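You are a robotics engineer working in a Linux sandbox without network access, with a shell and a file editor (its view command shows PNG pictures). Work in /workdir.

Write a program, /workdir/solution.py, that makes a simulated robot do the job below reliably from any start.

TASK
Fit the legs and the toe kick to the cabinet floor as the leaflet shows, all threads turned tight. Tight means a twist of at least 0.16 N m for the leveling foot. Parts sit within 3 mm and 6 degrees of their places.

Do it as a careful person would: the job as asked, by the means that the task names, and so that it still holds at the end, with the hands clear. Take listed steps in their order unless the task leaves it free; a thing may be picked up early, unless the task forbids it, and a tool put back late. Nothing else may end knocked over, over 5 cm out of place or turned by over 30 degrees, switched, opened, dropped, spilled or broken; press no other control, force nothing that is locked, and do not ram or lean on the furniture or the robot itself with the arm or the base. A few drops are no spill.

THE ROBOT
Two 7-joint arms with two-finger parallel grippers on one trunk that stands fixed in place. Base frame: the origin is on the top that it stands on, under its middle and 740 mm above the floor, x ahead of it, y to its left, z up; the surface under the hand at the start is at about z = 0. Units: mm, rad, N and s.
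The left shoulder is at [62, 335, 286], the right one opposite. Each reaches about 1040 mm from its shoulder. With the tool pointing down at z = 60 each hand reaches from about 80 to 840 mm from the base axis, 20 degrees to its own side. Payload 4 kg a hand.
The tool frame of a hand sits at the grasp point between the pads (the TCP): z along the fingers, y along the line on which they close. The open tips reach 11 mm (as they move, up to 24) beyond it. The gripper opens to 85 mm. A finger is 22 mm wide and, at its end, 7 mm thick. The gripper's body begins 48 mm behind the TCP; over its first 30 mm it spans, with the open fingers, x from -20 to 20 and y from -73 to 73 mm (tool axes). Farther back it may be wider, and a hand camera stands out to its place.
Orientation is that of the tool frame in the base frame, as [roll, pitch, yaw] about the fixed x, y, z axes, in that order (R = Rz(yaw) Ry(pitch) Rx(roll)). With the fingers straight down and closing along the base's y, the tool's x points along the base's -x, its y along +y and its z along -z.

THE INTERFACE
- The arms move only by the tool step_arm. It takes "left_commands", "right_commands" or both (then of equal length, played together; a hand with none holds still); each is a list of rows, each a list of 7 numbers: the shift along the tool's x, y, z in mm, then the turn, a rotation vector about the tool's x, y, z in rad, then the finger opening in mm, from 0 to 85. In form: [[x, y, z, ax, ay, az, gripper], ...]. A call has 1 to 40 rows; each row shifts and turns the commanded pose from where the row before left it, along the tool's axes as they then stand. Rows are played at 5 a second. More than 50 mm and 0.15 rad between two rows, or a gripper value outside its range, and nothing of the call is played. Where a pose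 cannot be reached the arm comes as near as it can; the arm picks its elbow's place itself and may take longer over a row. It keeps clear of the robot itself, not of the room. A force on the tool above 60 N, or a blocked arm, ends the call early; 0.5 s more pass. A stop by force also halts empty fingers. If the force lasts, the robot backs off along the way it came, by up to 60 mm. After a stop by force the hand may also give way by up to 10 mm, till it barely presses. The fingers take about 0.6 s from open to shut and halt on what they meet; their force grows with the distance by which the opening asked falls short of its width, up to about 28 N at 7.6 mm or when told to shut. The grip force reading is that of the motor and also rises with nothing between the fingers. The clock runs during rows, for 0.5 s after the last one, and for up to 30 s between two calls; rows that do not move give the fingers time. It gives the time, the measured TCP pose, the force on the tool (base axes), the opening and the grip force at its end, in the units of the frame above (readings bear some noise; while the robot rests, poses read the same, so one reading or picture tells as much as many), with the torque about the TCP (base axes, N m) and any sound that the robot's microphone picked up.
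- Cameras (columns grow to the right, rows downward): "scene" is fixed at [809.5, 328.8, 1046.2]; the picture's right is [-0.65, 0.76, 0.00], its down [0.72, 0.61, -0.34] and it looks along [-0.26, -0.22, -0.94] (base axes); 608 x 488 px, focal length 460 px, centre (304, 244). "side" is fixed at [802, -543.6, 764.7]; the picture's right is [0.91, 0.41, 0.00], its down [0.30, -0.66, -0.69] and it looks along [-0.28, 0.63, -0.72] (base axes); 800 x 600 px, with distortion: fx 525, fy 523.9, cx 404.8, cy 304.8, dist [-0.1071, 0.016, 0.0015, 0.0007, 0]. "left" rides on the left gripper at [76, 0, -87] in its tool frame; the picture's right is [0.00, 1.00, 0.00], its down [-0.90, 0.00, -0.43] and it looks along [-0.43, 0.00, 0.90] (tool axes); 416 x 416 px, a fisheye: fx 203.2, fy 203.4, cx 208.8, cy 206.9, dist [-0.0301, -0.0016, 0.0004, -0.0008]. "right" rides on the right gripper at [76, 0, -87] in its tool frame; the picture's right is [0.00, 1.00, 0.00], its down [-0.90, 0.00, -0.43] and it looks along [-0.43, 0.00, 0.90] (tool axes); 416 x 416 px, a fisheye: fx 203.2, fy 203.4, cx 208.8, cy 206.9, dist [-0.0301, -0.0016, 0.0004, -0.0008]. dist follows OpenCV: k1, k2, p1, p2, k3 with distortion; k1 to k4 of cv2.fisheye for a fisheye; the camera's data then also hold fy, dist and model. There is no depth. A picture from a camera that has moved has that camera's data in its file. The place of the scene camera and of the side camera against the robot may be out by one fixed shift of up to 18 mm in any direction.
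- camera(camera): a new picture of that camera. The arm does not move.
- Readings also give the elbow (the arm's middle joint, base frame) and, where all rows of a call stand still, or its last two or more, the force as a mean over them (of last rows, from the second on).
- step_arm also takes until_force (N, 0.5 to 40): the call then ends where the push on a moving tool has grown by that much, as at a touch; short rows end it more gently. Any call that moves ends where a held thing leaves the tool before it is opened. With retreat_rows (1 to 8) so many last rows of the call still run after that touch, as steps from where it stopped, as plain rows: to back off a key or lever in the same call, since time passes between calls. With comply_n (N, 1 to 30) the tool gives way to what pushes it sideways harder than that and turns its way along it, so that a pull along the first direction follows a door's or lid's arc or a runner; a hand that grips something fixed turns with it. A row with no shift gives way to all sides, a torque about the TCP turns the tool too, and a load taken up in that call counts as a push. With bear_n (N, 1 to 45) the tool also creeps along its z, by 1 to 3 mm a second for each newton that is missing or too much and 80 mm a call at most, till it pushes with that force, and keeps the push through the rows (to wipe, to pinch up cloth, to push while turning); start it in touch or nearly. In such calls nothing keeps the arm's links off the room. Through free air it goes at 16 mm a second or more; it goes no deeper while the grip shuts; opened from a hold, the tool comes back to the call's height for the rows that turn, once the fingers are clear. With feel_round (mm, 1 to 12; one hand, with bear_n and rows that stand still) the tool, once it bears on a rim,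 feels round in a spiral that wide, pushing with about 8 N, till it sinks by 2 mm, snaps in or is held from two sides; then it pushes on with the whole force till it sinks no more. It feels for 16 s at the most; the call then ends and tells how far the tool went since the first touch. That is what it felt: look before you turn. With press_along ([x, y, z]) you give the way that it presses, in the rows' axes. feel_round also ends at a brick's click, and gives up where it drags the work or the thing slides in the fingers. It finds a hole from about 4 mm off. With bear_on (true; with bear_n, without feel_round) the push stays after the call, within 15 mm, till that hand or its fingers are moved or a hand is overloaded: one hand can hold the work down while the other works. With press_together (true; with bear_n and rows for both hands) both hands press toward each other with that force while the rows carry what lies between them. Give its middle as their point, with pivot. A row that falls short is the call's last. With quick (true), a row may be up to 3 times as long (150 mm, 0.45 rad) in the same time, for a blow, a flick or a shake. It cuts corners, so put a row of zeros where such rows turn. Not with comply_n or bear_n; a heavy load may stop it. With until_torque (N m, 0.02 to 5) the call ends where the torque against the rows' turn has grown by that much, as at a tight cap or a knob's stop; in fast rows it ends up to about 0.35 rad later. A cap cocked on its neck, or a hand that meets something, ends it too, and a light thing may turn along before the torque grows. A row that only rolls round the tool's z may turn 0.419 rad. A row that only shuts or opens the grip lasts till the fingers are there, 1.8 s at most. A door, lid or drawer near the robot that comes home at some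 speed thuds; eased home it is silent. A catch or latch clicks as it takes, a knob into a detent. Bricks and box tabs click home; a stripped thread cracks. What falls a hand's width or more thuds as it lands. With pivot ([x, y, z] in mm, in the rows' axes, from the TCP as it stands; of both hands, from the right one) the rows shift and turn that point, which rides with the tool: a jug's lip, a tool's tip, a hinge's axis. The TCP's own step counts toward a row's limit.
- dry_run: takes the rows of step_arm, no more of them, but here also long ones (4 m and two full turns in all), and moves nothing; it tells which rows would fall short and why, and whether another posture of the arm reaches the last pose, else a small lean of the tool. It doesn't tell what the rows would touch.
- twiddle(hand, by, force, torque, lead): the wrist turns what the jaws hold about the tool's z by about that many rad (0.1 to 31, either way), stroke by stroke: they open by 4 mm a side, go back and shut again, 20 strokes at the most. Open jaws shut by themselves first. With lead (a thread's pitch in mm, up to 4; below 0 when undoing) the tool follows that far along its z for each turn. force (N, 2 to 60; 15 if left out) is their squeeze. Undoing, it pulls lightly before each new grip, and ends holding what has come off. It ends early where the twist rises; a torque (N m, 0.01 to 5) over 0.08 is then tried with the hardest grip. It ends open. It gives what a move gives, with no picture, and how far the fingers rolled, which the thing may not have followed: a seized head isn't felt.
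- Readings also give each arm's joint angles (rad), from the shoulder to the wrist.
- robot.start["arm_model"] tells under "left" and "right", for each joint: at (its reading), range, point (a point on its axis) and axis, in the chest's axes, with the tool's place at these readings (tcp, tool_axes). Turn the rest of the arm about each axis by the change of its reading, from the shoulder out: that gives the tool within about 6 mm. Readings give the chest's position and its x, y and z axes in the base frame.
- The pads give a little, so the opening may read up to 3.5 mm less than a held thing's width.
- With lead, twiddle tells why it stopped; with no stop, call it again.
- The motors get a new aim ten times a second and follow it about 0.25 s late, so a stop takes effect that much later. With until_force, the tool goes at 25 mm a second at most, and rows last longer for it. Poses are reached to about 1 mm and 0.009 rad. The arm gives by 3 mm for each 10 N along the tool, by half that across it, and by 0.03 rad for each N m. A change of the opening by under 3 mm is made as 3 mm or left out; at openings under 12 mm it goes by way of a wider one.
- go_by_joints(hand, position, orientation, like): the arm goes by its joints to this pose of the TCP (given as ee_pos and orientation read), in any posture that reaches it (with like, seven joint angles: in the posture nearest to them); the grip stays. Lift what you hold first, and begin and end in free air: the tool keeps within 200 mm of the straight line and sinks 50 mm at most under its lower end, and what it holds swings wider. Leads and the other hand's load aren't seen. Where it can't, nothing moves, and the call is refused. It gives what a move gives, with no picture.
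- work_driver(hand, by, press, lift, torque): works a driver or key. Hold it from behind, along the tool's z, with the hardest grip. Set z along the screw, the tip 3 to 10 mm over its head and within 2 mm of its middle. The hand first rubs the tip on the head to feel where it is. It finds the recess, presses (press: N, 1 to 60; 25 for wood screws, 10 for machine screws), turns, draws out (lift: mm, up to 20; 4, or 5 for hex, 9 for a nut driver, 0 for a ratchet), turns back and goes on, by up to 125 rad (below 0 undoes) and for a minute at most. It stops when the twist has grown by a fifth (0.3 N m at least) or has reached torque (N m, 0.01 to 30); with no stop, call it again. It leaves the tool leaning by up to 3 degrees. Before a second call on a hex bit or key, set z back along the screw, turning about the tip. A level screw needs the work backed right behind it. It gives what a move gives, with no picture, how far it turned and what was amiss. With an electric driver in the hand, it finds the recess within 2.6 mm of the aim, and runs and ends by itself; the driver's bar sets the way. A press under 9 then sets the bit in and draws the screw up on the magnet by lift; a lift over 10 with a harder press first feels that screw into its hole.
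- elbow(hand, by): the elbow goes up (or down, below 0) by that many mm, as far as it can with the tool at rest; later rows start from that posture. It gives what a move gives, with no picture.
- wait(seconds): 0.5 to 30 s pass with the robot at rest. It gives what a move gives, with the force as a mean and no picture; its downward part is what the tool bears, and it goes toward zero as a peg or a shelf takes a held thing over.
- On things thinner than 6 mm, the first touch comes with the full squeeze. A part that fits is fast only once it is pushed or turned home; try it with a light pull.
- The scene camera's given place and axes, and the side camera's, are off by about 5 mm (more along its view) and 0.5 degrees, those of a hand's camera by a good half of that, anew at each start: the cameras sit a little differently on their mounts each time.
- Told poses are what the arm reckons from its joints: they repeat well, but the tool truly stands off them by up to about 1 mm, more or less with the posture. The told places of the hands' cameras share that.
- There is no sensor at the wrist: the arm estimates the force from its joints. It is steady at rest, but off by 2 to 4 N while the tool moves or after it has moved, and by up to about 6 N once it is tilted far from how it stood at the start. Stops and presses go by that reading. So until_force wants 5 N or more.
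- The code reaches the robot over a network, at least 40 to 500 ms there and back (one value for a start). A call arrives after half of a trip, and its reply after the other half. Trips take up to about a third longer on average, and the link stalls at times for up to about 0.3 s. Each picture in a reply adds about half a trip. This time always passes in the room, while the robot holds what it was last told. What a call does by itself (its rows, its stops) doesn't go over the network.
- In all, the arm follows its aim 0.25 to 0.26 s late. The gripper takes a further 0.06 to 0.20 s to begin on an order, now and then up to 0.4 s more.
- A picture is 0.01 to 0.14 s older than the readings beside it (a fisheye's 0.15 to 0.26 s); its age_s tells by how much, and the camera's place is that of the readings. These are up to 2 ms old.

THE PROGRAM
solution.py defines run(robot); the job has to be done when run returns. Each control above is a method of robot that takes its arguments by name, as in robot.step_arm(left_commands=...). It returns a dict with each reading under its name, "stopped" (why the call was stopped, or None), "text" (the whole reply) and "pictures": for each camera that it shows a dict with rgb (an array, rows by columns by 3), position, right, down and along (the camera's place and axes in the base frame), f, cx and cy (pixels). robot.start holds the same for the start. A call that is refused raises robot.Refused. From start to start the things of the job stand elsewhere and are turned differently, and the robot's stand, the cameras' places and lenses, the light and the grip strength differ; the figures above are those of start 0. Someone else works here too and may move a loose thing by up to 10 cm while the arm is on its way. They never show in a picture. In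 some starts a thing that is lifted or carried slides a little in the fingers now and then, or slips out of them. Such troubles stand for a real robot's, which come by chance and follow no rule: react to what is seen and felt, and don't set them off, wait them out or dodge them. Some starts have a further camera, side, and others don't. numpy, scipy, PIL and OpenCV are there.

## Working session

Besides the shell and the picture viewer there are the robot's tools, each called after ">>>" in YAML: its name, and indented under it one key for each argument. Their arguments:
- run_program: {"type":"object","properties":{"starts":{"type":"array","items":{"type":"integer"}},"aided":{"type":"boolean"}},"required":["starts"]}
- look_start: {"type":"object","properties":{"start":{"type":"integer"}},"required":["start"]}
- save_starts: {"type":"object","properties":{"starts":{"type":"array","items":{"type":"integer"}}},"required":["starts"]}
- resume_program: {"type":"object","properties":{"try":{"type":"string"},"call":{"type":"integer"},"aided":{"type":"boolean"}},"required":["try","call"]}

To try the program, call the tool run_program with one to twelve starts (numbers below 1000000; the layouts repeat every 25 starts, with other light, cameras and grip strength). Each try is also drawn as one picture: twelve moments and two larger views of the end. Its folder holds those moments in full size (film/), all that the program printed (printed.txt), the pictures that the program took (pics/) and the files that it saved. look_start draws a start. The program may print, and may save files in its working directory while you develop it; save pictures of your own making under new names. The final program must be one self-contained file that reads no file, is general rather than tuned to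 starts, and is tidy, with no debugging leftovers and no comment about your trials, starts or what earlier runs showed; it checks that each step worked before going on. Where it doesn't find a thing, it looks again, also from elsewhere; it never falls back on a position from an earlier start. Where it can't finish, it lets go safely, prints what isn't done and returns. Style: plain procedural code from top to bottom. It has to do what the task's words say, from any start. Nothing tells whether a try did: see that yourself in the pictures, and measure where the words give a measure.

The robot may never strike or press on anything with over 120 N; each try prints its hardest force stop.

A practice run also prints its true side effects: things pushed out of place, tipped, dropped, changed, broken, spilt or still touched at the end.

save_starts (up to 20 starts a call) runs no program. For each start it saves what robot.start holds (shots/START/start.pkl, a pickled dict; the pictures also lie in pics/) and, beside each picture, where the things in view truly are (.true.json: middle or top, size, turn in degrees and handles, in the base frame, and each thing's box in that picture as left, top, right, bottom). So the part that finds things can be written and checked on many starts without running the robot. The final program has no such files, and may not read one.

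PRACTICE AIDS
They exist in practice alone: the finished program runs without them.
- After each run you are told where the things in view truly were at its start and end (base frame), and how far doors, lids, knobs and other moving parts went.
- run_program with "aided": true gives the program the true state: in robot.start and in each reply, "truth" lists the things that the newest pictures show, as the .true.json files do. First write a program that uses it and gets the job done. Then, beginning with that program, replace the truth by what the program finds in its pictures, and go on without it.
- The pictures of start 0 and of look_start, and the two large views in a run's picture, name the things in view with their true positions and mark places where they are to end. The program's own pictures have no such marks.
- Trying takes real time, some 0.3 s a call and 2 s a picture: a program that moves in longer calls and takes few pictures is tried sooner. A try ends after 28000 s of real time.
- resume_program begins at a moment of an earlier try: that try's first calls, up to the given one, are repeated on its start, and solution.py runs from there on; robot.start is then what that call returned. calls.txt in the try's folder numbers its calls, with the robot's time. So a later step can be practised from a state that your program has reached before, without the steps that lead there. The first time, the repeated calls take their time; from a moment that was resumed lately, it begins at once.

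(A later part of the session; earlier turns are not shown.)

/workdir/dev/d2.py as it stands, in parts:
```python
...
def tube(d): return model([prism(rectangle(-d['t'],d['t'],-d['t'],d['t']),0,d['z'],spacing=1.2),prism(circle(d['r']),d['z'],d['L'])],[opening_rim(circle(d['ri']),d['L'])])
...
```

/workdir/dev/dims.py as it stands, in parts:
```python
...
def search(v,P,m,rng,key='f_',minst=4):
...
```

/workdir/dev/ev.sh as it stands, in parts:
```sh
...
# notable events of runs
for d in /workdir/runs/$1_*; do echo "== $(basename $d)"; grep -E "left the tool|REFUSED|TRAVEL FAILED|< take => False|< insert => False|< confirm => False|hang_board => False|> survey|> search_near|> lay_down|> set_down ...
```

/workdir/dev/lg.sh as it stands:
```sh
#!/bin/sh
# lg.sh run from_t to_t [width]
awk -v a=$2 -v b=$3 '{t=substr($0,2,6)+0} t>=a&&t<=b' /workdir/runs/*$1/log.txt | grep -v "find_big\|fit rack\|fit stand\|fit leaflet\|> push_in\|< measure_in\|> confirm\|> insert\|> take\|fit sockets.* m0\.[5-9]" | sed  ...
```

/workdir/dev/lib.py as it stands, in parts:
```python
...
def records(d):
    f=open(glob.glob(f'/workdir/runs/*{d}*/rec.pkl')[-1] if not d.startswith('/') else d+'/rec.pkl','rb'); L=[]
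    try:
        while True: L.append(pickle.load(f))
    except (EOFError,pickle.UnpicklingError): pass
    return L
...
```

```bash
cd /workdir; for d in runs/023_*; do echo "== $(basename $d)"; grep -E "DROP|left the tool|REFUSED|TRAVEL FAILED|< insert => False|< confirm => False|hang_board => False|> survey|> shove|> lay_down|> set_down|crack|Traceback" $d/log.txt | sed 's/  */ /g; s/; the commanded.*//' | grep -v "TRAVEL FAILED.*left the tool" | tail -n +2 | cut -c1-120 | head -24; done
```

```text
== 023_start26
[ 335.1 #131] DROP tube lift (649.4 -337.0 79.0|y-26.2 t0.6)
[ 484.9 #201] > lay_down tube(373.9 -390.9 95.4|y-75.5 t89.9) plan<right w32 o56 cost8.5 lean105>
[ 632.5 #276] TRAVEL FAILED left (555.0 391.6 165.2|y-180.0 t165.0) no free way
[ 632.5 #276] TRAVEL FAILED left (553.2 401.8 165.2|y-160.0 t165.0) no free way
[ 632.5 #276] TRAVEL FAILED left (525.2 391.6 169.1|y0.0 t180.0) no free way
[ 632.5 #276] TRAVEL FAILED left (555.0 391.6 165.2|y-180.0 t165.0) no free way
[ 632.5 #276] TRAVEL FAILED left (553.2 401.8 165.2|y-160.0 t165.0) no free way
[ 632.5 #276] TRAVEL FAILED left (525.2 391.6 169.1|y0.0 t180.0) no free way
[ 632.5 #276] TRAVEL FAILED left (542.5 391.7 181.1|y-180.0 t165.0) no free way
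[ 632.5 #276] TRAVEL FAILED left (540.7 401.9 181.1|y-160.0 t165.0) no free way
[ 632.5 #276] TRAVEL FAILED left (512.8 391.7 185.0|y0.0 t180.0) no free way
[ 632.5 #276] TRAVEL FAILED left (542.5 391.7 181.1|y-180.0 t165.0) no free way
[ 632.5 #276] TRAVEL FAILED left (540.7 401.9 181.1|y-160.0 t165.0) no free way
[ 632.5 #276] TRAVEL FAILED left (512.8 391.7 185.0|y0.0 t180.0) no free way
[ 632.5 #276] TRAVEL FAILED left (542.5 391.7 181.1|y-180.0 t165.0) no free way
[ 632.5 #276] TRAVEL FAILED left (540.7 401.9 181.1|y-160.0 t165.0) no free way
[ 632.5 #276] TRAVEL FAILED left (512.8 391.7 185.0|y0.0 t180.0) no free way
[ 632.5 #276] TRAVEL FAILED left (542.5 391.7 181.1|y-180.0 t165.0) no free way
[ 632.5 #276] TRAVEL FAILED left (540.7 401.9 181.1|y-160.0 t165.0) no free way
[ 632.5 #276] TRAVEL FAILED left (512.8 391.7 185.0|y0.0 t180.0) no free way
[ 632.5 #276] > survey 
[ 632.5 #276] TRAVEL FAILED left (561.0 498.8 294.8|y0.0 t180.0) no free way
[ 632.5 #276] TRAVEL FAILED left (411.0 308.8 294.8|y0.0 t180.0) no free way
[ 632.5 #276] TRAVEL FAILED left (591.0 308.8 294.8|y0.0 t180.0) no free way
== 023_start27
[ 239.3 #106] DROP tube hover (389.5 84.6 74.3|y90.6 t0.3)
[ 475.7 #225] DROP ring transit (518.1 82.4 195.3|y0.3 t0.1)
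[ 498.9 #237] > survey 
[ 651.3 #299] > survey 
[ 726.1 #342] > survey 
[ 835.9 #384] > survey 
== 023_start34
[ 304.0 #129] DROP tube transit (534.4 -91.2 139.2|y0.1 t0.1)
[ 567.0 #252] DROP ring hover (551.6 135.5 143.9|y0.1 t0.3)
[1122.3 #415] DROP foot lift (601.9 268.8 87.6|y15.3 t0.6)
== 023_start36
[ 203.1 #78] DROP tube lift (604.1 -278.7 79.8|y33.2 t0.3)
[ 228.9 #90] > survey 
[ 452.3 #200] > survey 
[ 538.5 #243] > survey 
[ 655.2 #285] > survey 
== 023_start39
[ 241.4 #102] DROP tube lift (674.8 -224.9 80.5|y-9.8 t0.1)
[ 266.5 #114] > survey 
[ 488.4 #200] > survey 
[ 569.1 #241] > survey 
[ 684.4 #283] > survey 
[ 800.8 #325] > survey 
[ 911.9 #363] > survey 
[1026.6 #405] > survey 
== 023_start44
[ 282.0 #105] DROP tube hover (411.7 96.3 75.3|y90.3 t0.1)
[ 502.5 #211] DROP ring hover (542.9 -86.6 142.4|y0.0 t0.1)
[ 680.4 #274] > survey 
[ 932.9 #370] > survey 
[1027.7 #413] > survey 
[1153.3 #455] > survey 
== 023_start45
[ 275.7 #105] DROP tube hover (599.5 39.4 75.1|y85.7 t0.1)
[ 484.3 #201] DROP ring lift (586.1 395.2 113.8|y0.6 t1.7)
[1186.9 #383] DROP foot lift (335.0 283.4 86.7|y-87.3 t59.8)
[1322.8 #410] > lay_down foot(301.0 283.9 105.0|y-113.3 t89.7) plan<left w48 o72 cost7.9 lean90>
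== 023_start49
[ 338.4 #151] DROP tube lift (254.8 -393.3 80.2|y31.0 t0.6)
[ 433.3 #173] > lay_down tube(296.1 -283.7 95.5|y-109.1 t89.9) plan<right w32 o56 cost9.9 lean105>
[ 617.7 #257] DROP ring transit (486.0 300.0 194.8|y-4.8 t0.1)
[1196.5 #420] DROP foot lift (179.0 293.3 80.6|y20.8 t0.6)
[1274.3 #439] > shove foot(119.0 242.7 41.9|y105.8 t179.4)
[1274.3 #439] > survey 
[1435.3 #487] > shove foot(118.8 242.5 42.3|y112.5 t179.1)
[1435.3 #487] > survey 
[1594.2 #535] > shove foot(118.9 242.4 42.2|y5.5 t179.2)
[1594.2 #535] > survey 
[1710.4 #577] > survey 
[1870.0 #625] > shove foot(118.7 242.7 42.0|y26.5 t179.5)
[1870.0 #625] > survey 
[2028.2 #673] > shove foot(119.2 242.6 42.3|y152.3 t179.2)
[2028.2 #673] > survey 
[2189.2 #721] > shove foot(118.8 242.2 42.0|y35.4 t179.1)
[2189.2 #721] > survey 
[2344.0 #765] > shove foot(119.0 242.4 42.2|y47.3 t179.6)
[2344.0 #765] > survey 
[2460.4 #807] > survey 
[2623.1 #855] > shove foot(119.1 242.6 42.4|y36.7 t179.3)
[2623.1 #855] > survey 
[2772.8 #895] > shove foot(118.6 242.5 42.1|y79.5 t179.6)
[2772.8 #895] > survey 
```

```bash
cd /workdir; grep -h -B1 "left the tool" runs/0{14,15,16,17,22,23}_*/log.txt | grep -c "\* "; grep -H "left the tool" runs/0{14,15,16,17,22,23}_*/log.txt | grep "\* " | sed 's/  */ /g' | cut -c6-130; dev/lg.sh 023_start26 605 640 | grep -v "TRAVEL" | head -24;  echo; dev/lg.sh 023_start44 500 700 | head -50
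```

```text
7
017_start25/log.txt:[ 235.0 #79] * go_by_joints right {} p [597.2 67.7 222.2] F [-1.3 -0.4 -1.4] w 0.0 dt3.6 heard: thud stop
017_start26/log.txt:[ 258.5 #111] * go_by_joints right {} p [ 645. -186.2 245.1] F [-0.1 5. -1.2] w 0.0 dt2.7 heard: thud sto
017_start30/log.txt:[ 675.4 #302] * go_by_joints left {} p [483. 0.2 215.8] F [-0.4 -4.1 1.6] w 0.0 dt2.4 heard: thud stopped
022_start25/log.txt:[ 492.6 #202] * step_arm left {} p [588.2 438.7 122.6] F [ 0.8 1.3 -0.5] w 0.0 dt1.9 stopped in row 6 (le
022_start45/log.txt:[1192.9 #399] * go_by_joints right {} p [468.5 18.4 151. ] F [ 1.4 -0.5 1.2] w 0.0 dt3.1 stopped (right h
022_start49/log.txt:[ 215.3 #77] * step_arm right {} p [ 588.8 -268.4 153.7] F [ 0.9 1.8 -1.2] w 0.0 dt2.1 stopped in row 7 (
022_start52/log.txt:[ 408.1 #201] * step_arm left {} p [455. 441.1 105.1] F [ 0.2 0.9 -0.1] w 0.0 dt1.2 stopped in row 5 (lef
[605.9 #258] * left {'until_force': 8} p [567. -147.1 126.6] F [-2.1 -1.6 -1.1] w 41.0 dt1.6 row 5: TOUCH
[605.9 #258] lower 2 8 => 65.24
[607.2 #259] * left {'until_force': 9} p [567.2 -147.1 126.5] F [-2.1 -1.2 -0.4] w 41.0 dt1.3 row 4: TOUCH
[607.2 #259] lower 4 9 => 54.14
[608.9 #260] * left {'until_force': 8} p [567.5 -147. 126.5] F [-3.2 -0.7 0.6] w 41.0 dt1.7 row 5: TOUCH
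[608.9 #260] lower 2 8 => 65.14
[610.3 #261] * left {'until_force': 9} p [567.5 -147.3 126.5] F [-2.6 -0.1 0.5] w 41.0 dt1.4 row 4: TOUCH
[610.3 #261] lower 4 9 => 54.13
[612.0 #262] * left {'until_force': 8} p [567. -146.9 126.3] F [-2.8 -0.3 -0.9] w 41.0 dt1.7 row 5: TOUCH
[612.0 #262] lower 2 8 => 64.93
[612.0 #262] < push_in => 62.93
[615.3 #265] refine ring 1 (538.6 -147.2 142.8|y0.8 t0.1) m0.20 d [0.6 -0.1 -0.2] err[3. 0.9 -1.2] dyaw -0.2 tt 19
[615.3 #265] refine ring 1 (541.6 -147.4 148.0|y1.0 t5.7) m0.16 d [3.7 -0.3 5. ] err[7. 0.9 3.2] dyaw -0.0 tt 19
[615.3 #265] refine ring 1 (538.9 -146.5 140.1|y-0.1 t1.0) m0.09 d [1.1 0.6 2. ] err[3.6 1.5 -4. ] dyaw -1.1 tt 19
[615.3 #265] refine ring 1 (538.3 -147.1 134.6|y2.2 t0.1) m0.12 d [0.6 -0. 1.5] err[2.7 1.2 -9.4] dyaw 1.2 tt 19
[615.3 #265] refine ring 1 (542.7 -146.4 147.1|y-1.9 t4.2) m0.23 d [5. 0.6 16. ] err[7.9 1.4 2.5] dyaw -2.9 tt 19
[615.3 #265] fit tube 1 (568.3 -146.3 17.0|y91.0 t0.2) m0.83 d [0. 0. 0.] err[-0.8 0.8 -1. ] dyaw -0.0 tt 0
[621.2 #269] lower 2 6 => 3.23
[624.6 #270] lower 4 9 => -1.67
[626.2 #271] lower 2 8 => 4.74
[627.5 #272] lower 2 8 => 4.14
[628.7 #273] lower 2 8 => 3.64
[628.7 #273] < push_in => 1.64
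[632.5 #275] < insert => True

[502.5 #211] DROP ring hover (542.9 -86.6 142.4|y0.0 t0.1)
[508.9 #215] > inspect left ring(542.9 -86.6 142.4|y0.0 t0.1)
[520.5 #219] refine ring 2 (543.1 -87.7 144.6|y-1.6 t3.4) m0.11 d [0.2 -1.1 2.2] err[61.1 16.5 126.9] dyaw -27.6 tt 180
[520.5 #219] > search_near left ring(542.9 -86.6 142.4|y0.0 t0.1) [view view]
[548.2 #223] identify [482. -97. 54.] ring(496.5 -99.5 17.9|y179.6 t0.9) m0.58 p0.94 err[0.2 4.5 0. ] dyaw 153.6 tt 180
[548.2 #223] > fit_part ring 1
[548.2 #223] < choose ring 1 => [ring(496.5 -99.5 17.9|y179.6 t0.9) plan<right w41 o65 cost1.0 lean0> True]
[548.2 #223] > inspect right ring(496.5 -99.5 17.9|y179.6 t0.9)
[566.5 #230] refine ring 2 (495.7 -100.9 17.7|y179.6 t1.0) m0.55 d [-0.7 -1.5 -0.3] err[-0.8 3. -0.4] dyaw 153.6 tt 180
[566.5 #230] > search_near right ring(496.5 -99.5 17.9|y179.6 t0.9) [view view]
[583.2 #234] identify [482. -99. 51.] ring(495.6 -101.1 17.6|y-154.2 t0.4) m0.70 p0.89 err[-0.1 -0.4 -0.4] dyaw 179.8 tt 180
[583.2 #234] < choose ring 1 => [ring(495.6 -101.1 17.6|y-154.2 t0.4) plan<left w41 o65 cost1.5 lean0> True]
[583.2 #234] > inspect left ring(495.6 -101.1 17.6|y-154.2 t0.4)
[600.7 #240] refine ring 2 (496.7 -99.4 17.8|y-154.2 t0.9) m0.76 d [1.1 1.8 0.3] err[1. 1.2 -0.2] dyaw 179.8 tt 180
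[600.7 #240] < choose ring 1 => [ring(496.7 -99.4 17.8|y-154.2 t0.9) plan<left w41 o65 cost1.5 lean0> True]
[616.6 #244] fit ring 1 (497.3 -99.1 17.8|y-154.1 t0.9) m0.71 d [0.5 0.3 -0. ] err[1.6 1.5 -0.2] dyaw 179.9 tt 180
[625.6 #248] < take => True
[637.2 #252] refine ring 1 (544.5 -86.9 143.4|y2.8 t1.6) m0.28 d [1.5 -0.6 -0.2] err[-1.4 -0.5 -0.4] dyaw -178.2 tt 179
[637.2 #252] refine ring 1 (549.4 -87.6 149.0|y2.1 t2.1) m0.48 d [6.5 -1.3 5.4] err[3.5 -1.3 5.3] dyaw -178.9 tt 179
[637.2 #252] refine ring 1 (544.9 -85.6 143.0|y0.7 t0.7) m0.66 d [1.9 0.7 4.4] err[-0.6 0.4 -1.1] dyaw 179.7 tt 179
[637.2 #252] refine ring 1 (542.6 -86.5 135.6|y0.3 t1.1) m0.19 d [-0.4 -0.1 1.9] err[-3.2 -0.4 -8.3] dyaw 179.3 tt 179
[637.2 #252] refine ring 1 (549.8 -86.3 147.9|y-0.2 t3.5) m0.53 d [6.8 -0. 16.3] err[3.6 -0.4 4.3] dyaw 178.8 tt 179
[637.2 #252] fit tube 1 (574.0 -85.2 16.9|y0.8 t0.4) m0.81 d [-0.1 -0.1 0. ] err[0.7 1. -1.1] dyaw 0.8 tt 0
[644.4 #256] * left {'until_force': 6} p [572.3 -86. 133.2] F [1.2 -1.3 1.3] w 40.7 dt2.3 row 7: TOUCH
[644.4 #256] lower 2 6 => 8.13
[647.7 #257] * left {'bear_n': 10, 'feel_round': 3} p [573.8 -85.6 126.9] F [0.7 -1.2 1. ] w 40.7 dt3.3 the left tool went since the first touch: [1.1, 0.3, -6.3] row 10:
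[649.2 #258] * left {'until_force': 9} p [574.5 -86.2 126.8] F [1.1 -0.9 1.3] w 40.7 dt1.5 row 3: TOUCH
[649.2 #258] lower 4 9 => 51.71
[651.2 #259] * left {'until_force': 8} p [574.4 -85.9 126.6] F [0.9 -1.5 0.4] w 40.7 dt2.0 row 5: TOUCH
[651.2 #259] lower 2 8 => 62.51
[652.8 #260] * left {'until_force': 9} p [574.2 -86.3 126.3] F [1.4 -1.2 -0.2] w 40.7 dt1.6 row 4: TOUCH
[652.8 #260] lower 4 9 => 51.23
[654.7 #261] * left {'until_force': 8} p [574. -86. 126.4] F [1. -0.8 0.4] w 40.7 dt1.9 row 5: TOUCH
[654.7 #261] lower 2 8 => 62.32
[656.2 #262] * left {'until_force': 9} p [574.4 -86.3 126.1] F [2.3 -0.3 0. ] w 40.7 dt1.5 row 4: TOUCH
[656.2 #262] lower 4 9 => 51.02
[658.1 #263] * left {'until_force': 8} p [574.1 -86.3 126.1] F [2.1 -0.2 1. ] w 40.7 dt1.9 row 5: TOUCH
[658.1 #263] lower 2 8 => 62.01
[658.1 #263] < push_in => 60.01
[661.6 #265] < insert => True
[661.6 #266] fit ring 1 (574.5 -85.0 39.5|y-0.3 t0.2) m0.17 d [0.5 0.2 -0.5] err[-0.1 1. -58.4] dyaw 179.7 tt 161
[665.7 #268] fit ring 2 (574.3 -85.0 38.9|y-2.0 t0.8) m0.21 d [0.4 0.4 -1.1] err[-0.3 0.8 -59. ] dyaw 178.0 tt 161
[670.7 #270] fit ring 3 (574.4 -84.7 40.3|y-1.8 t0.3) m0.18 d [0.5 0.6 0.3] err[-0.2 1.1 -57.7] dyaw 178.2 tt 161
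[670.7 #270] < confirm => False
[670.7 #270] > inspect left ring(573.9 -85.3 40.0|y0.2 t0.0)
[680.4 #274] refine ring 2 (574.1 -82.9 42.5|y-2.7 t4.0) m0.23 d [0.2 2.4 2.5] err[-0.4 2. -55.6] dyaw 177.3 tt 161
[680.4 #274] > search_near left ring(573.9 -85.3 40.0|y0.2 t0.0) [view view]
[680.4 #274] identify [586. 89. 61.] None 
[680.4 #274] identify [466. -77. 63.] None 
[680.4 #274] identify [597. -87. 68.] None grep: runs/014_*/log.txt: No such file or directory
grep: runs/014_*/log.txt: No such file or directory
```

```bash
cd /workdir; dev/lg.sh 023_start26 560 606 | head -24; echo; awk '{t=substr($0,2,6)+0} t>=628&&t<=900' runs/023_start26/log.txt | grep -v "TRAVEL F" | sed 's/  */ /g' | cut -c1-170 | head -40; echo;  grep -n "ring" runs/023_start49/log.txt | grep -v "refine\|identify\|choose\|> take\|> insert" | sed 's/  */ /g' | cut -c1-170 | head -40
```

```text
[564.8 #241] refine ring 2 (590.4 391.3 34.1|y-0.2 t1.7) m0.88 d [0.2 -0.7 -0.2] err[-0.4 1.5 0.3] dyaw -0.2 tt 0
[564.8 #241] < choose ring 1 => [ring(590.4 391.3 34.1|y-0.2 t1.7) plan<left w41 o65 cost0.9 lean0> True]
[570.1 #244] fit ring 1 (590.4 391.1 34.2|y0.0 t1.5) m0.83 d [0. -0.2 0.1] err[-0.4 1.3 0.3] dyaw 0.0 tt 0
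[577.9 #248] < take => True
[584.1 #252] refine ring 1 (542.1 -145.5 144.7|y-0.1 t0.5) m0.39 d [1.7 1.1 1.2] err[0.5 0.6 1.8] dyaw -0.1 tt 1
[584.1 #252] refine ring 1 (541.9 -146.6 147.0|y1.9 t2.0) m0.36 d [1.5 -0.1 3.4] err[0.7 -0.3 3.7] dyaw 1.9 tt 1
[584.1 #252] refine ring 1 (539.8 -145.9 141.6|y1.9 t1.3) m0.39 d [-0.6 0.7 3.1] err[-1.5 0.4 -1.5] dyaw 1.9 tt 1
[584.1 #252] refine ring 1 (540.8 -146.4 134.6|y2.0 t0.6) m0.18 d [0.4 0.2 1.1] err[-0.9 -0.1 -8.3] dyaw 2.0 tt 1
[584.1 #252] refine ring 1 (542.9 -145.6 145.5|y-0.2 t1.3) m0.46 d [2.5 1. 13.9] err[1.2 0.5 2.6] dyaw -0.2 tt 1
[584.1 #252] fit tube 1 (567.9 -145.8 16.9|y91.0 t0.2) m0.81 d [-0. 0. -0.] err[-1. 1.3 -1.1] dyaw -0.0 tt 0
[588.6 #255] * left {'until_force': 6} p [567.7 -147.6 134.3] F [-0.9 0.5 0.9] w 41.0 dt1.7 row 6: TOUCH
[588.6 #255] lower 2 6 => 11.93
[602.9 #256] * left {'bear_n': 10, 'feel_round': 3} p [566.6 -146.7 126.8] F [-3. -0.5 -0.6] w 41.0 dt14.3 the left tool went since the first touch: [0.1, 1.2, -7.1] row 
[604.3 #257] * left {'until_force': 9} p [566.9 -147.2 126.7] F [-1.5 -0.5 -0.5] w 41.0 dt1.4 row 4: TOUCH
[604.3 #257] lower 4 9 => 54.35
[605.9 #258] * left {'until_force': 8} p [567. -147.1 126.6] F [-2.1 -1.6 -1.1] w 41.0 dt1.6 row 5: TOUCH
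[605.9 #258] lower 2 8 => 65.24

[ 628.7 #273] < lower left ring(569.9 -146.5 42.1|y1.0 t0.1) (568.4 -146.5 38.0|y0.9 t0.0) 2 8 => 3.64
[ 628.7 #273] < push_in => 1.64
[ 632.5 #275] < insert => True
[ 632.5 #276] > confirm left ring(568.2 -146.2 40.0|y0.9 t0.0) [view]
[ 632.5 #276] fit sockets 1 (494.3 -41.6 0.0|y0.8 t0.0) m0.75 d [-0.3 0.6 0. ] err[-0.7 1.4 0. ] dyaw -0.2 truetilt 0
[ 632.5 #276] fit ring 1 (567.8 -145.4 40.5|y0.0 t0.2) m0.65 d [-0. 0.2 0.5] err[-0.7 1.6 0.5] dyaw 0.0 truetilt 0
[ 632.5 #276] < confirm => True
[ 632.5 #276] > fit_part ring 0
[ 632.5 #276] < choose ring 0 => [ring(505.4 391.8 33.9|y-0.1 t0.6) plan<left w41 o65 cost0.0 lean0> True]
[ 632.5 #276] > inspect left ring(505.4 391.8 33.9|y-0.1 t0.6)
[ 632.5 #276] > search_near left ring(505.4 391.8 33.9|y-0.1 t0.6) []
[ 632.5 #276] > survey 
[ 670.2 #294] fit sockets 8 (498.9 -38.7 0.0|y2.1 t0.0) m0.84 d [3.9 1.3 0. ] err[0.9 0.3 0. ] dyaw 0.1 truetilt 0
[ 670.2 #294] < find_big floor [8] [7] => [(498.9 -38.7 0.0|y2.1 t0.0) 0.81]
[ 670.2 #294] fit rack 8 (473.2 -375.2 0.0|y89.8 t0.0) m0.21 d [ 3.2 -0.2 0. ] err[ -26.8 -680.2 0. ] dyaw 89.8 truetilt 0
[ 670.2 #294] < find_big rack [8] [8] => [(473.2 -375.2 0.0|y89.8 t0.0) 0.52]
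[ 670.2 #294] fit stand 8 (556.8 290.4 0.0|y89.6 t0.0) m0.27 d [-3.2 5.4 0. ] err[ 46.8 610.4 0. ] dyaw 89.6 truetilt 0
[ 670.2 #294] < find_big stand [8] [9] => [(556.8 290.4 0.0|y89.6 t0.0) 0.41]
[ 670.2 #294] fit leaflet 8 (202.0 -48.9 0.0|y-1.2 t0.0) m0.52 d [-3. 1.1 0. ] 
[ 670.2 #294] < find_big leaflet [8] [10] => [(202.0 -48.9 0.0|y-1.2 t0.0) 0.74]
[ 670.2 #294] identify [394. 230. 53.] board(391.6 295.7 29.4|y-179.9 t2.7) m0.55 p0.45 err[10.1 2.3 -5. ] dyaw -179.9 truetilt 0
[ 670.2 #294] identify [319. 234. 35.] foot(338.7 252.3 6.8|y-70.5 t61.8) m0.87 p0.78 err[ 0.3 3.2 -1.2] dyaw 6.5 truetilt 62
[ 670.2 #294] identify [564. 35. 65.] None 
[ 670.2 #294] identify [423. 31. 64.] None 
[ 670.2 #294] identify [517. 300. 42.] foot(532.8 326.4 26.7|y-20.2 t53.3) m0.64 p0.43 err[ 8. 7.7 12.3] dyaw 9.8 truetilt 0
[ 670.2 #294] identify [662. 212. 38.] foot(662.0 212.9 5.4|y-2.7 t3.8) m0.91 p0.47 err[2.3 2.4 0.4] dyaw 14.3 truetilt 4
[ 670.2 #294] identify [ 579. -171. 67.] None 
[ 670.2 #294] identify [510. 406. 34.] foot(537.4 397.7 26.4|y-138.0 t97.2) m0.51 p0.66 err[ -0.5 -54.5 2.8] dyaw 14.0 truetilt 0
[ 670.2 #294] identify [578. 103. 49.] None 
[ 670.2 #294] identify [ 130. -314. 59.] ring(90.9 -326.8 18.6|y148.1 t80.9) m0.23 p0.06 err[-493.4 -173.8 -31.3] dyaw 146.1 truetilt 0
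[ 670.2 #294] identify [ 439. -173. 62.] None 
[ 670.2 #294] identify [ 428. -122. 60.] None 
[ 670.2 #294] identify [267. -41. 72.] None 
[ 670.2 #294] identify [ 567. -115. 61.] None 
[ 670.2 #294] identify [ 390. -653. 44.] None 
[ 670.2 #294] identify [ 391. -645. 46.] None 
[ 670.2 #294] identify [423. 93. 55.] None 
[ 670.2 #294] identify [281. 111. 58.] None 
[ 670.2 #294] identify [279. 28. 58.] None 
[ 670.2 #294] > survey 

147:[ 505.1 #205] > fit_part ring 1
149:[ 505.1 #205] > inspect left ring(537.9 441.6 35.0|y0.5 t1.8)
153:[ 523.4 #214] fit ring 1 (537.7 440.9 34.2|y0.1 t1.5) m0.85 d [-0.7 -0.4 -0. ] err[-3. 0.7 0.3] dyaw 0.1 truetilt 0
161:[ 538.6 #222] < measure_in_hand left ring(515.8 -96.4 143.3|y-5.3 t0.3) view => (515.1 -96.7 142.5|y-5.5 t1.8)
164:[ 538.6 #222] > push_in left ring(515.1 -96.7 142.5|y-5.5 t1.8) (543.4 -97.6 108.0|y-4.9 t0.0) (543.9 -97.4 40.0|y-4.9 t0.0)
166:[ 545.3 #226] < lower left ring(515.1 -96.7 142.5|y-5.5 t1.8) (543.4 -97.6 99.0|y-4.9 t0.0) 2 6 => 8.81
174:[ 565.9 #230] < measure_in_hand left ring(512.2 -94.3 143.1|y-5.0 t0.2) view => (511.0 -94.7 143.3|y-5.2 t4.0)
177:[ 565.9 #230] > push_in left ring(511.0 -94.7 143.3|y-5.2 t4.0) (543.1 -98.6 108.0|y-4.9 t0.0) (543.8 -97.9 40.0|y-4.9 t0.0)
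179:[ 571.5 #233] < lower left ring(511.0 -94.7 143.3|y-5.2 t4.0) (543.1 -98.6 99.0|y-4.9 t0.0) 2 6 => 7.78
182:[ 576.5 #235] < lower left ring(545.3 -99.3 98.8|y-4.9 t0.5) (544.9 -98.3 49.0|y-4.9 t0.0) 4 9 => 49.18
184:[ 578.4 #236] < lower left ring(546.0 -99.4 98.2|y-4.9 t0.6) (544.9 -98.3 38.0|y-4.9 t0.0) 2 8 => 59.68
186:[ 579.9 #237] < lower left ring(546.3 -99.9 97.7|y-4.9 t0.3) (544.9 -98.3 49.0|y-4.9 t0.0) 4 9 => 47.38
188:[ 582.0 #238] < lower left ring(545.5 -98.8 96.4|y-4.9 t0.4) (544.9 -98.3 38.0|y-4.9 t0.0) 2 8 => 55.08
189:[ 585.2 #239] < lower left ring(545.5 -99.2 93.1|y-5.0 t0.3) (544.9 -98.3 49.0|y-4.9 t0.0) 4 9 => 2.68
191:[ 587.7 #240] < lower left ring(543.5 -98.9 51.7|y-4.8 t0.2) (544.9 -98.3 38.0|y-4.9 t0.0) 2 8 => 1.08
194:[ 590.6 #243] > confirm left ring(543.8 -97.9 40.0|y-4.9 t0.0) [view]
196:[ 590.6 #243] fit ring 1 (544.1 -98.0 40.6|y-6.2 t0.5) m0.57 d [0.9 0.2 0.6] err[-1.6 1.2 0.7] dyaw -0.2 truetilt 0
198:[ 590.6 #243] > fit_part ring 0
200:[ 590.6 #243] > inspect left ring(453.5 440.8 34.5|y0.0 t1.8)
204:[ 605.7 #251] fit ring 1 (452.8 439.9 34.4|y-0.0 t1.8) m0.82 d [-0.9 -0.6 -0.1] err[-3. 0.2 0.5] dyaw -0.0 truetilt 0
206:[ 617.7 #257] DROP ring transit (486.0 300.0 194.8|y-4.8 t0.1)
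207:[ 624.6 #261] > inspect left ring(486.0 300.0 194.8|y-4.8 t0.1)
209:[ 630.8 #265] > search_near left ring(486.0 300.0 194.8|y-4.8 t0.1) [view view]
211:[ 642.5 #269] > fit_part ring 0
213:[ 642.5 #269] > inspect left ring(444.4 299.0 34.5|y-68.5 t1.0)
217:[ 654.1 #275] fit ring 1 (444.0 299.1 34.2|y-69.2 t1.2) m0.75 d [-0.7 0.3 0. ] err[-2.4 1.4 0.4] dyaw 0.8 truetilt 0
225:[ 672.4 #284] < measure_in_hand left ring(530.9 114.0 142.7|y-4.9 t0.2) view => (529.2 113.7 143.6|y-1.1 t3.1)
228:[ 672.4 #284] > push_in left ring(529.2 113.7 143.6|y-1.1 t3.1) (560.8 110.7 108.0|y-4.9 t0.0) (561.4 110.9 40.0|y-4.9 t0.0)
229:[ 679.4 #288] < lower left ring(529.2 113.7 143.6|y-1.1 t3.1) (560.8 110.7 99.0|y-4.9 t0.0) 2 6 => -0.68
231:[ 682.2 #289] < lower left ring(560.8 110.4 98.3|y-4.8 t0.2) (561.4 110.7 49.0|y-4.9 t0.0) 4 9 => 22.72
232:[ 686.5 #290] < lower left ring(561.6 110.6 71.7|y-4.9 t0.4) (561.4 110.7 38.0|y-4.9 t0.0) 2 8 => 2.02
235:[ 689.6 #293] > confirm left ring(561.4 110.9 40.0|y-4.9 t0.0) [view]
237:[ 689.6 #293] fit ring 1 (562.2 110.7 40.5|y-4.4 t0.3) m0.57 d [ 1. -0.5 0.5] err[-2.3 1.1 0.5] dyaw 0.6 truetilt 0
```

```bash
cd /workdir; cat > dev/t27.py <<'E'
import re,glob,sys,collections
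# first-contact statistics of push_in by kind
for kind in ('tube','ring','foot','board'):
    rows=[]
    for f in sorted(sum((glob.glob(f'/workdir/runs/{r}_*/log.txt') for r in sys.argv[1:]),[])):
        s=open(f).read()
        for m in re.finditer(r'> push_in\s+(\w+) '+kind+r'\((.*?)< push_in => (\S+)',s,re.S):
            b=m[2]; low=re.findall(r'< lower .*=> (\S+)',b); felt=re.findall(r'since the first touch: (\[.*?\])',b)
            rows.append((f.split('/')[-2][-2:],m[1][0],low[:1],felt,len(low),m[3]))
    print(kind,len(rows),'felt',sum(bool(r[3]) for r in rows))
    if kind=='ring':
        for r in rows: print('  ',*r)
E
python3 dev/t27.py 022 023
```

```text
tube 0 felt 0
ring 0 felt 0
foot 0 felt 0
board 0 felt 0
```

```bash
cd /workdir; cat > dev/t27.py <<'E'
import re,glob,sys,numpy as np
for kind in ('tube','ring','foot','board'):
    rows=[]
    for f in sorted(sum((glob.glob(f'/workdir/runs/{r}_*/log.txt') for r in sys.argv[1:]),[])):
        s=open(f).read()
        for m in re.finditer(r'> push_in\s+(\w+) '+kind+r'\((.*?)< push_in\s+=> (\S+)',s,re.S):
            b=m[2]; low=re.findall(r'< lower .*=> (\S+)',b); felt=re.findall(r'since the first touch: (\[.*?\])',b)
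            pre=s[:m.start()].split('\n')[-9:]; call=re.search(r'#(\d+)',pre[-1])[1]
            pos=b.split('|')[0]; mine=[l for l in pre if 'refine '+kind in l and '('+pos in l]; tube=[l for l in pre if 'fit tube' in l]
            def err(l): return np.array(re.search(r'err\[(.*?)\]',l)[1].split(),float)
            e=(err(mine[0])-err(tube[-1])).round(1) if mine and tube and 'err' in mine[0] and kind=='ring' else None
            rows.append((f.split('/')[-2][:3]+'/'+f.split('/')[-2][-2:],call,m[1][0],re.search(r' m(\S+)',mine[0])[1] if mine else '-',e,low[:1],felt,len(low),m[3]))
    print(kind,len(rows),'felt',sum(bool(r[6]) for r in rows),'failed',sum(float(r[-1])>{'tube':3,'ring':10,'foot':9,'board':3}[kind] for r in rows))
    if kind=='ring':
        for r in rows: print('  ',*r)
E
python3 dev/t27.py 022 023; dev/lg.sh 023_start49 690 1200 | grep -v "refine\|choose\|inspect" | cut -c1-150 | head -60
```

```text
tube 92 felt 46 failed 15
ring 38 felt 7 failed 5
   022/25 181 l 0.58 [-0.5  0.4  1. ] ['-0.22'] [] 3 0.09
   022/25 223 l 0.53 [-1.2  0.8  0. ] ['0.36'] [] 3 0.06
   022/26 218 l 0.56 [ 0.3 -0.1  0.2] ['0.12'] [] 3 0.90
   022/26 262 l 0.63 [-0.6 -0.7 -0.2] ['1.47'] [] 3 0.27
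   022/28 181 l 0.42 [ 0.1 -0.6  2.5] ['10.76'] ['[0.6, 1.4, -35.6]'] 3 0.96
   022/28 207 l 0.50 [-0.7  0.4  0.9] ['-0.57'] [] 3 0.74
   022/33 181 l 0.68 [-0.5  0.3  2.3] ['-0.76'] [] 3 0.25
   022/33 206 l 0.63 [-0.4  0.4  1.3] ['0.24'] [] 3 -0.16
   022/34 238 l 0.58 [0.4 0.5 1.8] ['-0.32'] [] 3 1.68
   022/34 263 l 0.58 [ 0.6 -0.4  1.7] ['0.10'] [] 3 1.31
   022/36 194 l 0.59 [-0.1 -0.2  1.4] ['-0.86'] [] 5 0.94
   022/36 221 l 0.68 [-0.2 -0.1  1.6] ['-0.43'] [] 5 6.83
   022/39 243 l 0.56 [ 1.2 -1.   3. ] ['-0.77'] [] 3 1.34
   022/39 268 l 0.60 [-0.1 -0.3  1. ] ['-0.86'] [] 3 0.75
   022/43 181 l 0.42 [-0.9  0.1  2. ] ['0.24'] [] 3 1.09
   022/43 206 l 0.49 [-0.2 -0.7  2. ] ['-0.07'] [] 3 0.73
   022/44 181 l 0.61 [-0.5  0.   1.5] ['-0.25'] [] 3 -0.44
   022/44 206 l 0.68 [-1.2  0.3  1.3] ['-0.51'] [] 5 -0.11
   022/45 178 l 0.52 [-1.1 -0.2  0.8] ['-0.22'] [] 5 3.49
   022/45 214 r 0.67 [-0.9 -0.5  0.3] ['-0.10'] [] 5 0.29
   022/45 242 l 0.52 [-0.5  0.1 -0.6] ['0.08'] [] 5 -0.62
   022/52 180 l 0.67 [ 0.  -0.5  0.3] ['-0.09'] [] 3 0.40
   022/52 222 l 0.62 [0.  0.2 0.2] ['0.25'] [] 3 -0.25
   023/26 252 l 0.46 [ 2.2 -0.8  3.7] ['11.93'] ['[0.1, 1.2, -7.1]'] 7 62.93
   023/26 265 l - None ['3.23'] [] 5 1.64
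   023/26 377 l 0.63 [-0.2  0.   1.7] ['-0.32'] [] 3 0.66
   023/27 288 l 0.51 [-0.5  0.8  0.9] ['-0.18'] [] 5 0.81
   023/34 221 l 0.57 [-0.5  0.5  1.2] ['9.34'] ['[1.8, -1.6, -0.4]'] 1 67.94
   023/34 229 l 0.61 [ 0.9 -0.6  2.4] ['9.29'] ['[-2.9, 0.9, -1.2]'] 2 1.09
   023/34 283 r 0.51 [-0.1 -0.7  2.2] ['-0.53'] [] 3 1.26
   023/44 252 l 0.66 [-1.3 -0.6  0. ] ['8.13'] ['[1.1, 0.3, -6.3]'] 7 60.01
   023/44 325 l 0.63 [-0.9  0.2  0.6] ['-0.35'] [] 7 19.55
   023/44 361 r 0.72 [-0.6  0.8  0.1] ['-0.42'] [] 3 0.07
   023/45 223 l - None ['-0.64'] [] 5 0.37
   023/45 250 l 0.63 [-1.   0.2  0. ] ['-0.44'] [] 3 -0.04
   023/49 222 l 0.62 [-0.9 -0.9  0.8] ['8.81'] ['[1.6, -1.5, -0.8]'] 1 66.81
   023/49 230 l 0.57 [-0.5 -1.4  1.3] ['7.78'] ['[1.9, -0.3, -7.8]'] 7 -0.92
   023/49 284 l 0.65 [0.  0.7 1.6] ['-0.68'] [] 3 0.02
foot 57 felt 6 failed 0
board 16 felt 0 failed 0
[706.8 #302] fit foot 1 (439.1 551.2 0.7|y-3.5 t0.3) m0.90 d [-0.3 -0.4 0.1] err[-2.8 0.2 0.7] dyaw -14.5 tt 0
[715.5 #306] < take => True
[723.1 #310] fit tube 1 (544.1 -97.7 16.4|y-4.9 t0.5) m0.82 d [-0. -0. -0.] err[-1.1 0.9 -1.6] dyaw 0.1 tt 0
[729.9 #314] lower 2 6 => -0.32
[731.6 #315] lower 2 8 => 2.69
[731.6 #315] < push_in => 0.69
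[734.8 #317] < insert => True
[734.8 #318] fit foot 1 (544.5 -98.6 92.3|y-10.3 t0.1) m0.86 d [0.9 -0.2 0.3] err[-0.4 1.4 0.3] dyaw -14.3 tt 0
[734.8 #318] < confirm => True
[734.8 #318] > tighten foot(544.5 -98.6 92.3|y-10.3 t0.1)
[811.8 #327] * twiddle left {'by': 25} p [545.9 -97.6 130.8] F [1.3 -1.1 0.3] w 71.2 dt63.7 fingers rolled: 15.533 strokes: 6
[848.2 #328] * twiddle left {'by': 25} p [545.1 -96.9 128.5] F [1.5 -0.7 0. ] w 71.5 dt36.4 fingers rolled: 3.159 strokes: 4 stopped: the twist at the
[851.2 #331] fit foot 1 (544.6 -97.9 80.4|y-9.5 t0.4) m0.85 d [-0.1 0. -2.1] err[-0.5 0.9 0.4] dyaw -14.5 tt 0
[851.2 #331] < confirm => True
[851.2 #331] > fit_part foot 3
[866.9 #339] fit foot 1 (549.2 271.2 6.6|y14.6 t1.7) m0.89 d [-0.7 0.2 0. ] err[-1.4 1.2 0.6] dyaw 14.6 tt 0
[877.0 #344] < take => True
[882.6 #348] fit tube 1 (401.2 -84.1 16.7|y-5.2 t0.5) m0.83 d [-0.1 -0.1 -0. ] err[-0.1 2.6 -1.3] dyaw -0.2 tt 0
[889.4 #352] lower 2 6 => -0.95
[891.1 #353] lower 2 8 => 3.55
[891.1 #353] < push_in => 1.55
[894.5 #355] < insert => True
[894.5 #356] fit foot 1 (400.6 -85.0 92.5|y-4.9 t0.2) m0.88 d [-0.2 -0.1 0.5] err[-0.3 0.9 0.5] dyaw -14.9 tt 0
[894.5 #356] < confirm => True
[894.5 #356] > tighten foot(400.6 -85.0 92.5|y-4.9 t0.2)
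[971.1 #365] * twiddle left {'by': 25} p [401.2 -85.2 131.6] F [1.2 -1. 0. ] w 71.2 dt64.4 fingers rolled: 16.057 strokes: 6
[997.9 #366] * twiddle left {'by': 25} p [401.9 -85.1 131. ] F [1.4 -0.5 -0.8] w 71.2 dt26.8 fingers rolled: 2.513 strokes: 3 stopped: the twist at th
[1000.9 #369] fit foot 1 (401.2 -85.7 81.5|y-4.7 t0.3) m0.90 d [-0.6 0.8 -3.5] err[0.2 0.2 1.5] dyaw -14.7 tt 0
[1000.9 #369] < confirm => True
[1000.9 #369] > fit_part foot 0
[1014.9 #377] fit foot 1 (463.4 355.1 7.0|y15.1 t1.1) m0.89 d [-0.5 0.2 0.1] err[-1.7 0.5 1. ] dyaw -14.9 tt 0
[1023.6 #381] < take => True
[1028.5 #385] fit tube 1 (562.2 112.0 16.5|y-4.5 t0.3) m0.85 d [-0.1 -0.1 -0.1] err[-1.6 2.9 -1.5] dyaw 0.5 tt 0
[1033.8 #388] * left {'until_force': 6} p [564.6 112.7 161.9] F [0.4 -0.2 1.7] w 47.6 dt1.9 row 6: TOUCH
[1033.8 #388] lower 2 6 => 10.09
[1040.4 #389] * left {'bear_n': 10, 'feel_round': 3} p [561.7 109.5 143.3] F [1.6 -0.4 1.6] w 47.6 dt6.6 the left tool went since the first touch: [-2
[1041.6 #390] lower 2 8 => 0.31
[1041.6 #390] < push_in => -1.69
[1044.7 #392] < insert => True
[1044.7 #393] fit foot 1 (561.9 111.9 93.0|y-7.3 t0.3) m0.89 d [-0.4 0. 1. ] err[-1.2 1.8 1. ] dyaw -14.3 tt 0
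[1044.7 #393] < confirm => True
[1044.7 #393] > tighten foot(561.9 111.9 93.0|y-7.3 t0.3)
[1121.3 #401] * twiddle left {'by': 25} p [562.2 112.9 131. ] F [1.8 0.3 0. ] w 70.7 dt64.9 fingers rolled: 15.882 strokes: 6
[1148.2 #402] * twiddle left {'by': 25} p [562.3 110.9 129.7] F [1.4 -1.4 1. ] w 71.2 dt26.9 fingers rolled: 2.513 strokes: 3 stopped: the twist at th
[1151.0 #405] fit foot 1 (561.8 110.9 81.4|y-8.8 t0.4) m0.78 d [-1.2 0.1 -2.3] err[-0.3 0.8 1.4] dyaw -14.8 tt 1
[1151.0 #405] < confirm => True
[1151.0 #405] > fit_part foot 2
[1186.5 #415] fit foot 1 (179.4 292.7 0.7|y20.8 t0.4) m0.87 d [-0.1 0.1 0. ] err[0.5 -0.4 0.7] dyaw 14.8 tt 0
[1196.5 #420] < take => True
[1196.5 #420] DROP foot lift (179.0 293.3 80.6|y20.8 t0.6)
```

```bash
cd /workdir/dev; python3 - <<'E'
from lib import *
L=records('023_start49'); last=None
for n,(name,k,r) in enumerate(L[1:],1):
    if isinstance(r,str): continue
    for o in r.get('truth') or []:
        if o['name']=='toe kick ring' and o['centre'][1]>60 and o['centre'][1]<200:
            s=(tuple(np.round(o['centre'])),o['yaw'],o.get('tilt'))
            if s!=last: print(n,name,r.get('time'),s); last=s
E
grep -n "#28[5-9]\|#29[0-3]" ../runs/023_start49/log.txt | sed 's/  */ /g' | cut -c1-200
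```

```text
282 go_by_joints 671.0 ((np.float64(540.0), np.float64(113.0), np.float64(201.0)), 89.0, 4)
283 step_arm 672.4 ((np.float64(539.0), np.float64(112.0), np.float64(153.0)), 89.0, 3)
285 step_arm 674.6 ((np.float64(571.0), np.float64(109.0), np.float64(123.0)), 85.0, 0)
286 step_arm 675.8 ((np.float64(570.0), np.float64(109.0), np.float64(123.0)), 85.0, 0)
287 step_arm 677.0 ((np.float64(571.0), np.float64(110.0), np.float64(123.0)), 85.0, 0)
288 step_arm 679.4 ((np.float64(571.0), np.float64(109.0), np.float64(108.0)), 85.0, 0)
289 step_arm 682.2 ((np.float64(571.0), np.float64(109.0), np.float64(82.0)), 85.0, 2)
290 step_arm 686.5 ((np.float64(572.0), np.float64(109.0), np.float64(50.0)), 85.0, 0)
389 step_arm 1040.4 ((np.float64(570.0), np.float64(113.0), np.float64(54.0)), 110.0, 5)
391 step_arm 1042.9 ((np.float64(570.0), np.float64(113.0), np.float64(54.0)), 109.0, 4)
401 twiddle 1121.3 ((np.float64(570.0), np.float64(112.0), np.float64(54.0)), 106.0, 4)
402 twiddle 1148.2 ((np.float64(570.0), np.float64(112.0), np.float64(54.0)), 105.0, 5)
229:[ 679.4 #288] < lower left ring(529.2 113.7 143.6|y-1.1 t3.1) (560.8 110.7 99.0|y-4.9 t0.0) 2 6 => -0.68
230:[ 682.2 #289] * step_arm left {'until_force': 9} p [561.9 110.7 96.8] F [ 0.9 -1.1 2.1] w 40.8 dt2.8 stopped in row 10 (left hand): TOUCH
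231:[ 682.2 #289] < lower left ring(560.8 110.4 98.3|y-4.8 t0.2) (561.4 110.7 49.0|y-4.9 t0.0) 4 9 => 22.72
232:[ 686.5 #290] < lower left ring(561.6 110.6 71.7|y-4.9 t0.4) (561.4 110.7 38.0|y-4.9 t0.0) 2 8 => 2.02
233:[ 686.5 #290] < push_in => 0.02
234:[ 689.6 #292] < insert => True
235:[ 689.6 #293] > confirm left ring(561.4 110.9 40.0|y-4.9 t0.0) [view]
236:[ 689.6 #293] fit sockets 1 (480.7 12.8 0.0|y-4.8 t0.0) m0.66 d [-0. 0.2 0. ] err[-2.3 0.8 0. ] dyaw 0.2 truetilt 0
237:[ 689.6 #293] fit ring 1 (562.2 110.7 40.5|y-4.4 t0.3) m0.57 d [ 1. -0.5 0.5] err[-2.3 1.1 0.5] dyaw 0.6 truetilt 0
238:[ 689.6 #293] < confirm => True
239:[ 689.6 #293] > fit_part foot 1
240:[ 689.6 #293] < choose foot 1 => [foot(439.5 552.5 1.6|y-5.5 t0.9) plan<left w48 o72 cost0.2 lean0> True]
241:[ 689.6 #293] > inspect left foot(439.5 552.5 1.6|y-5.5 t0.9)
```

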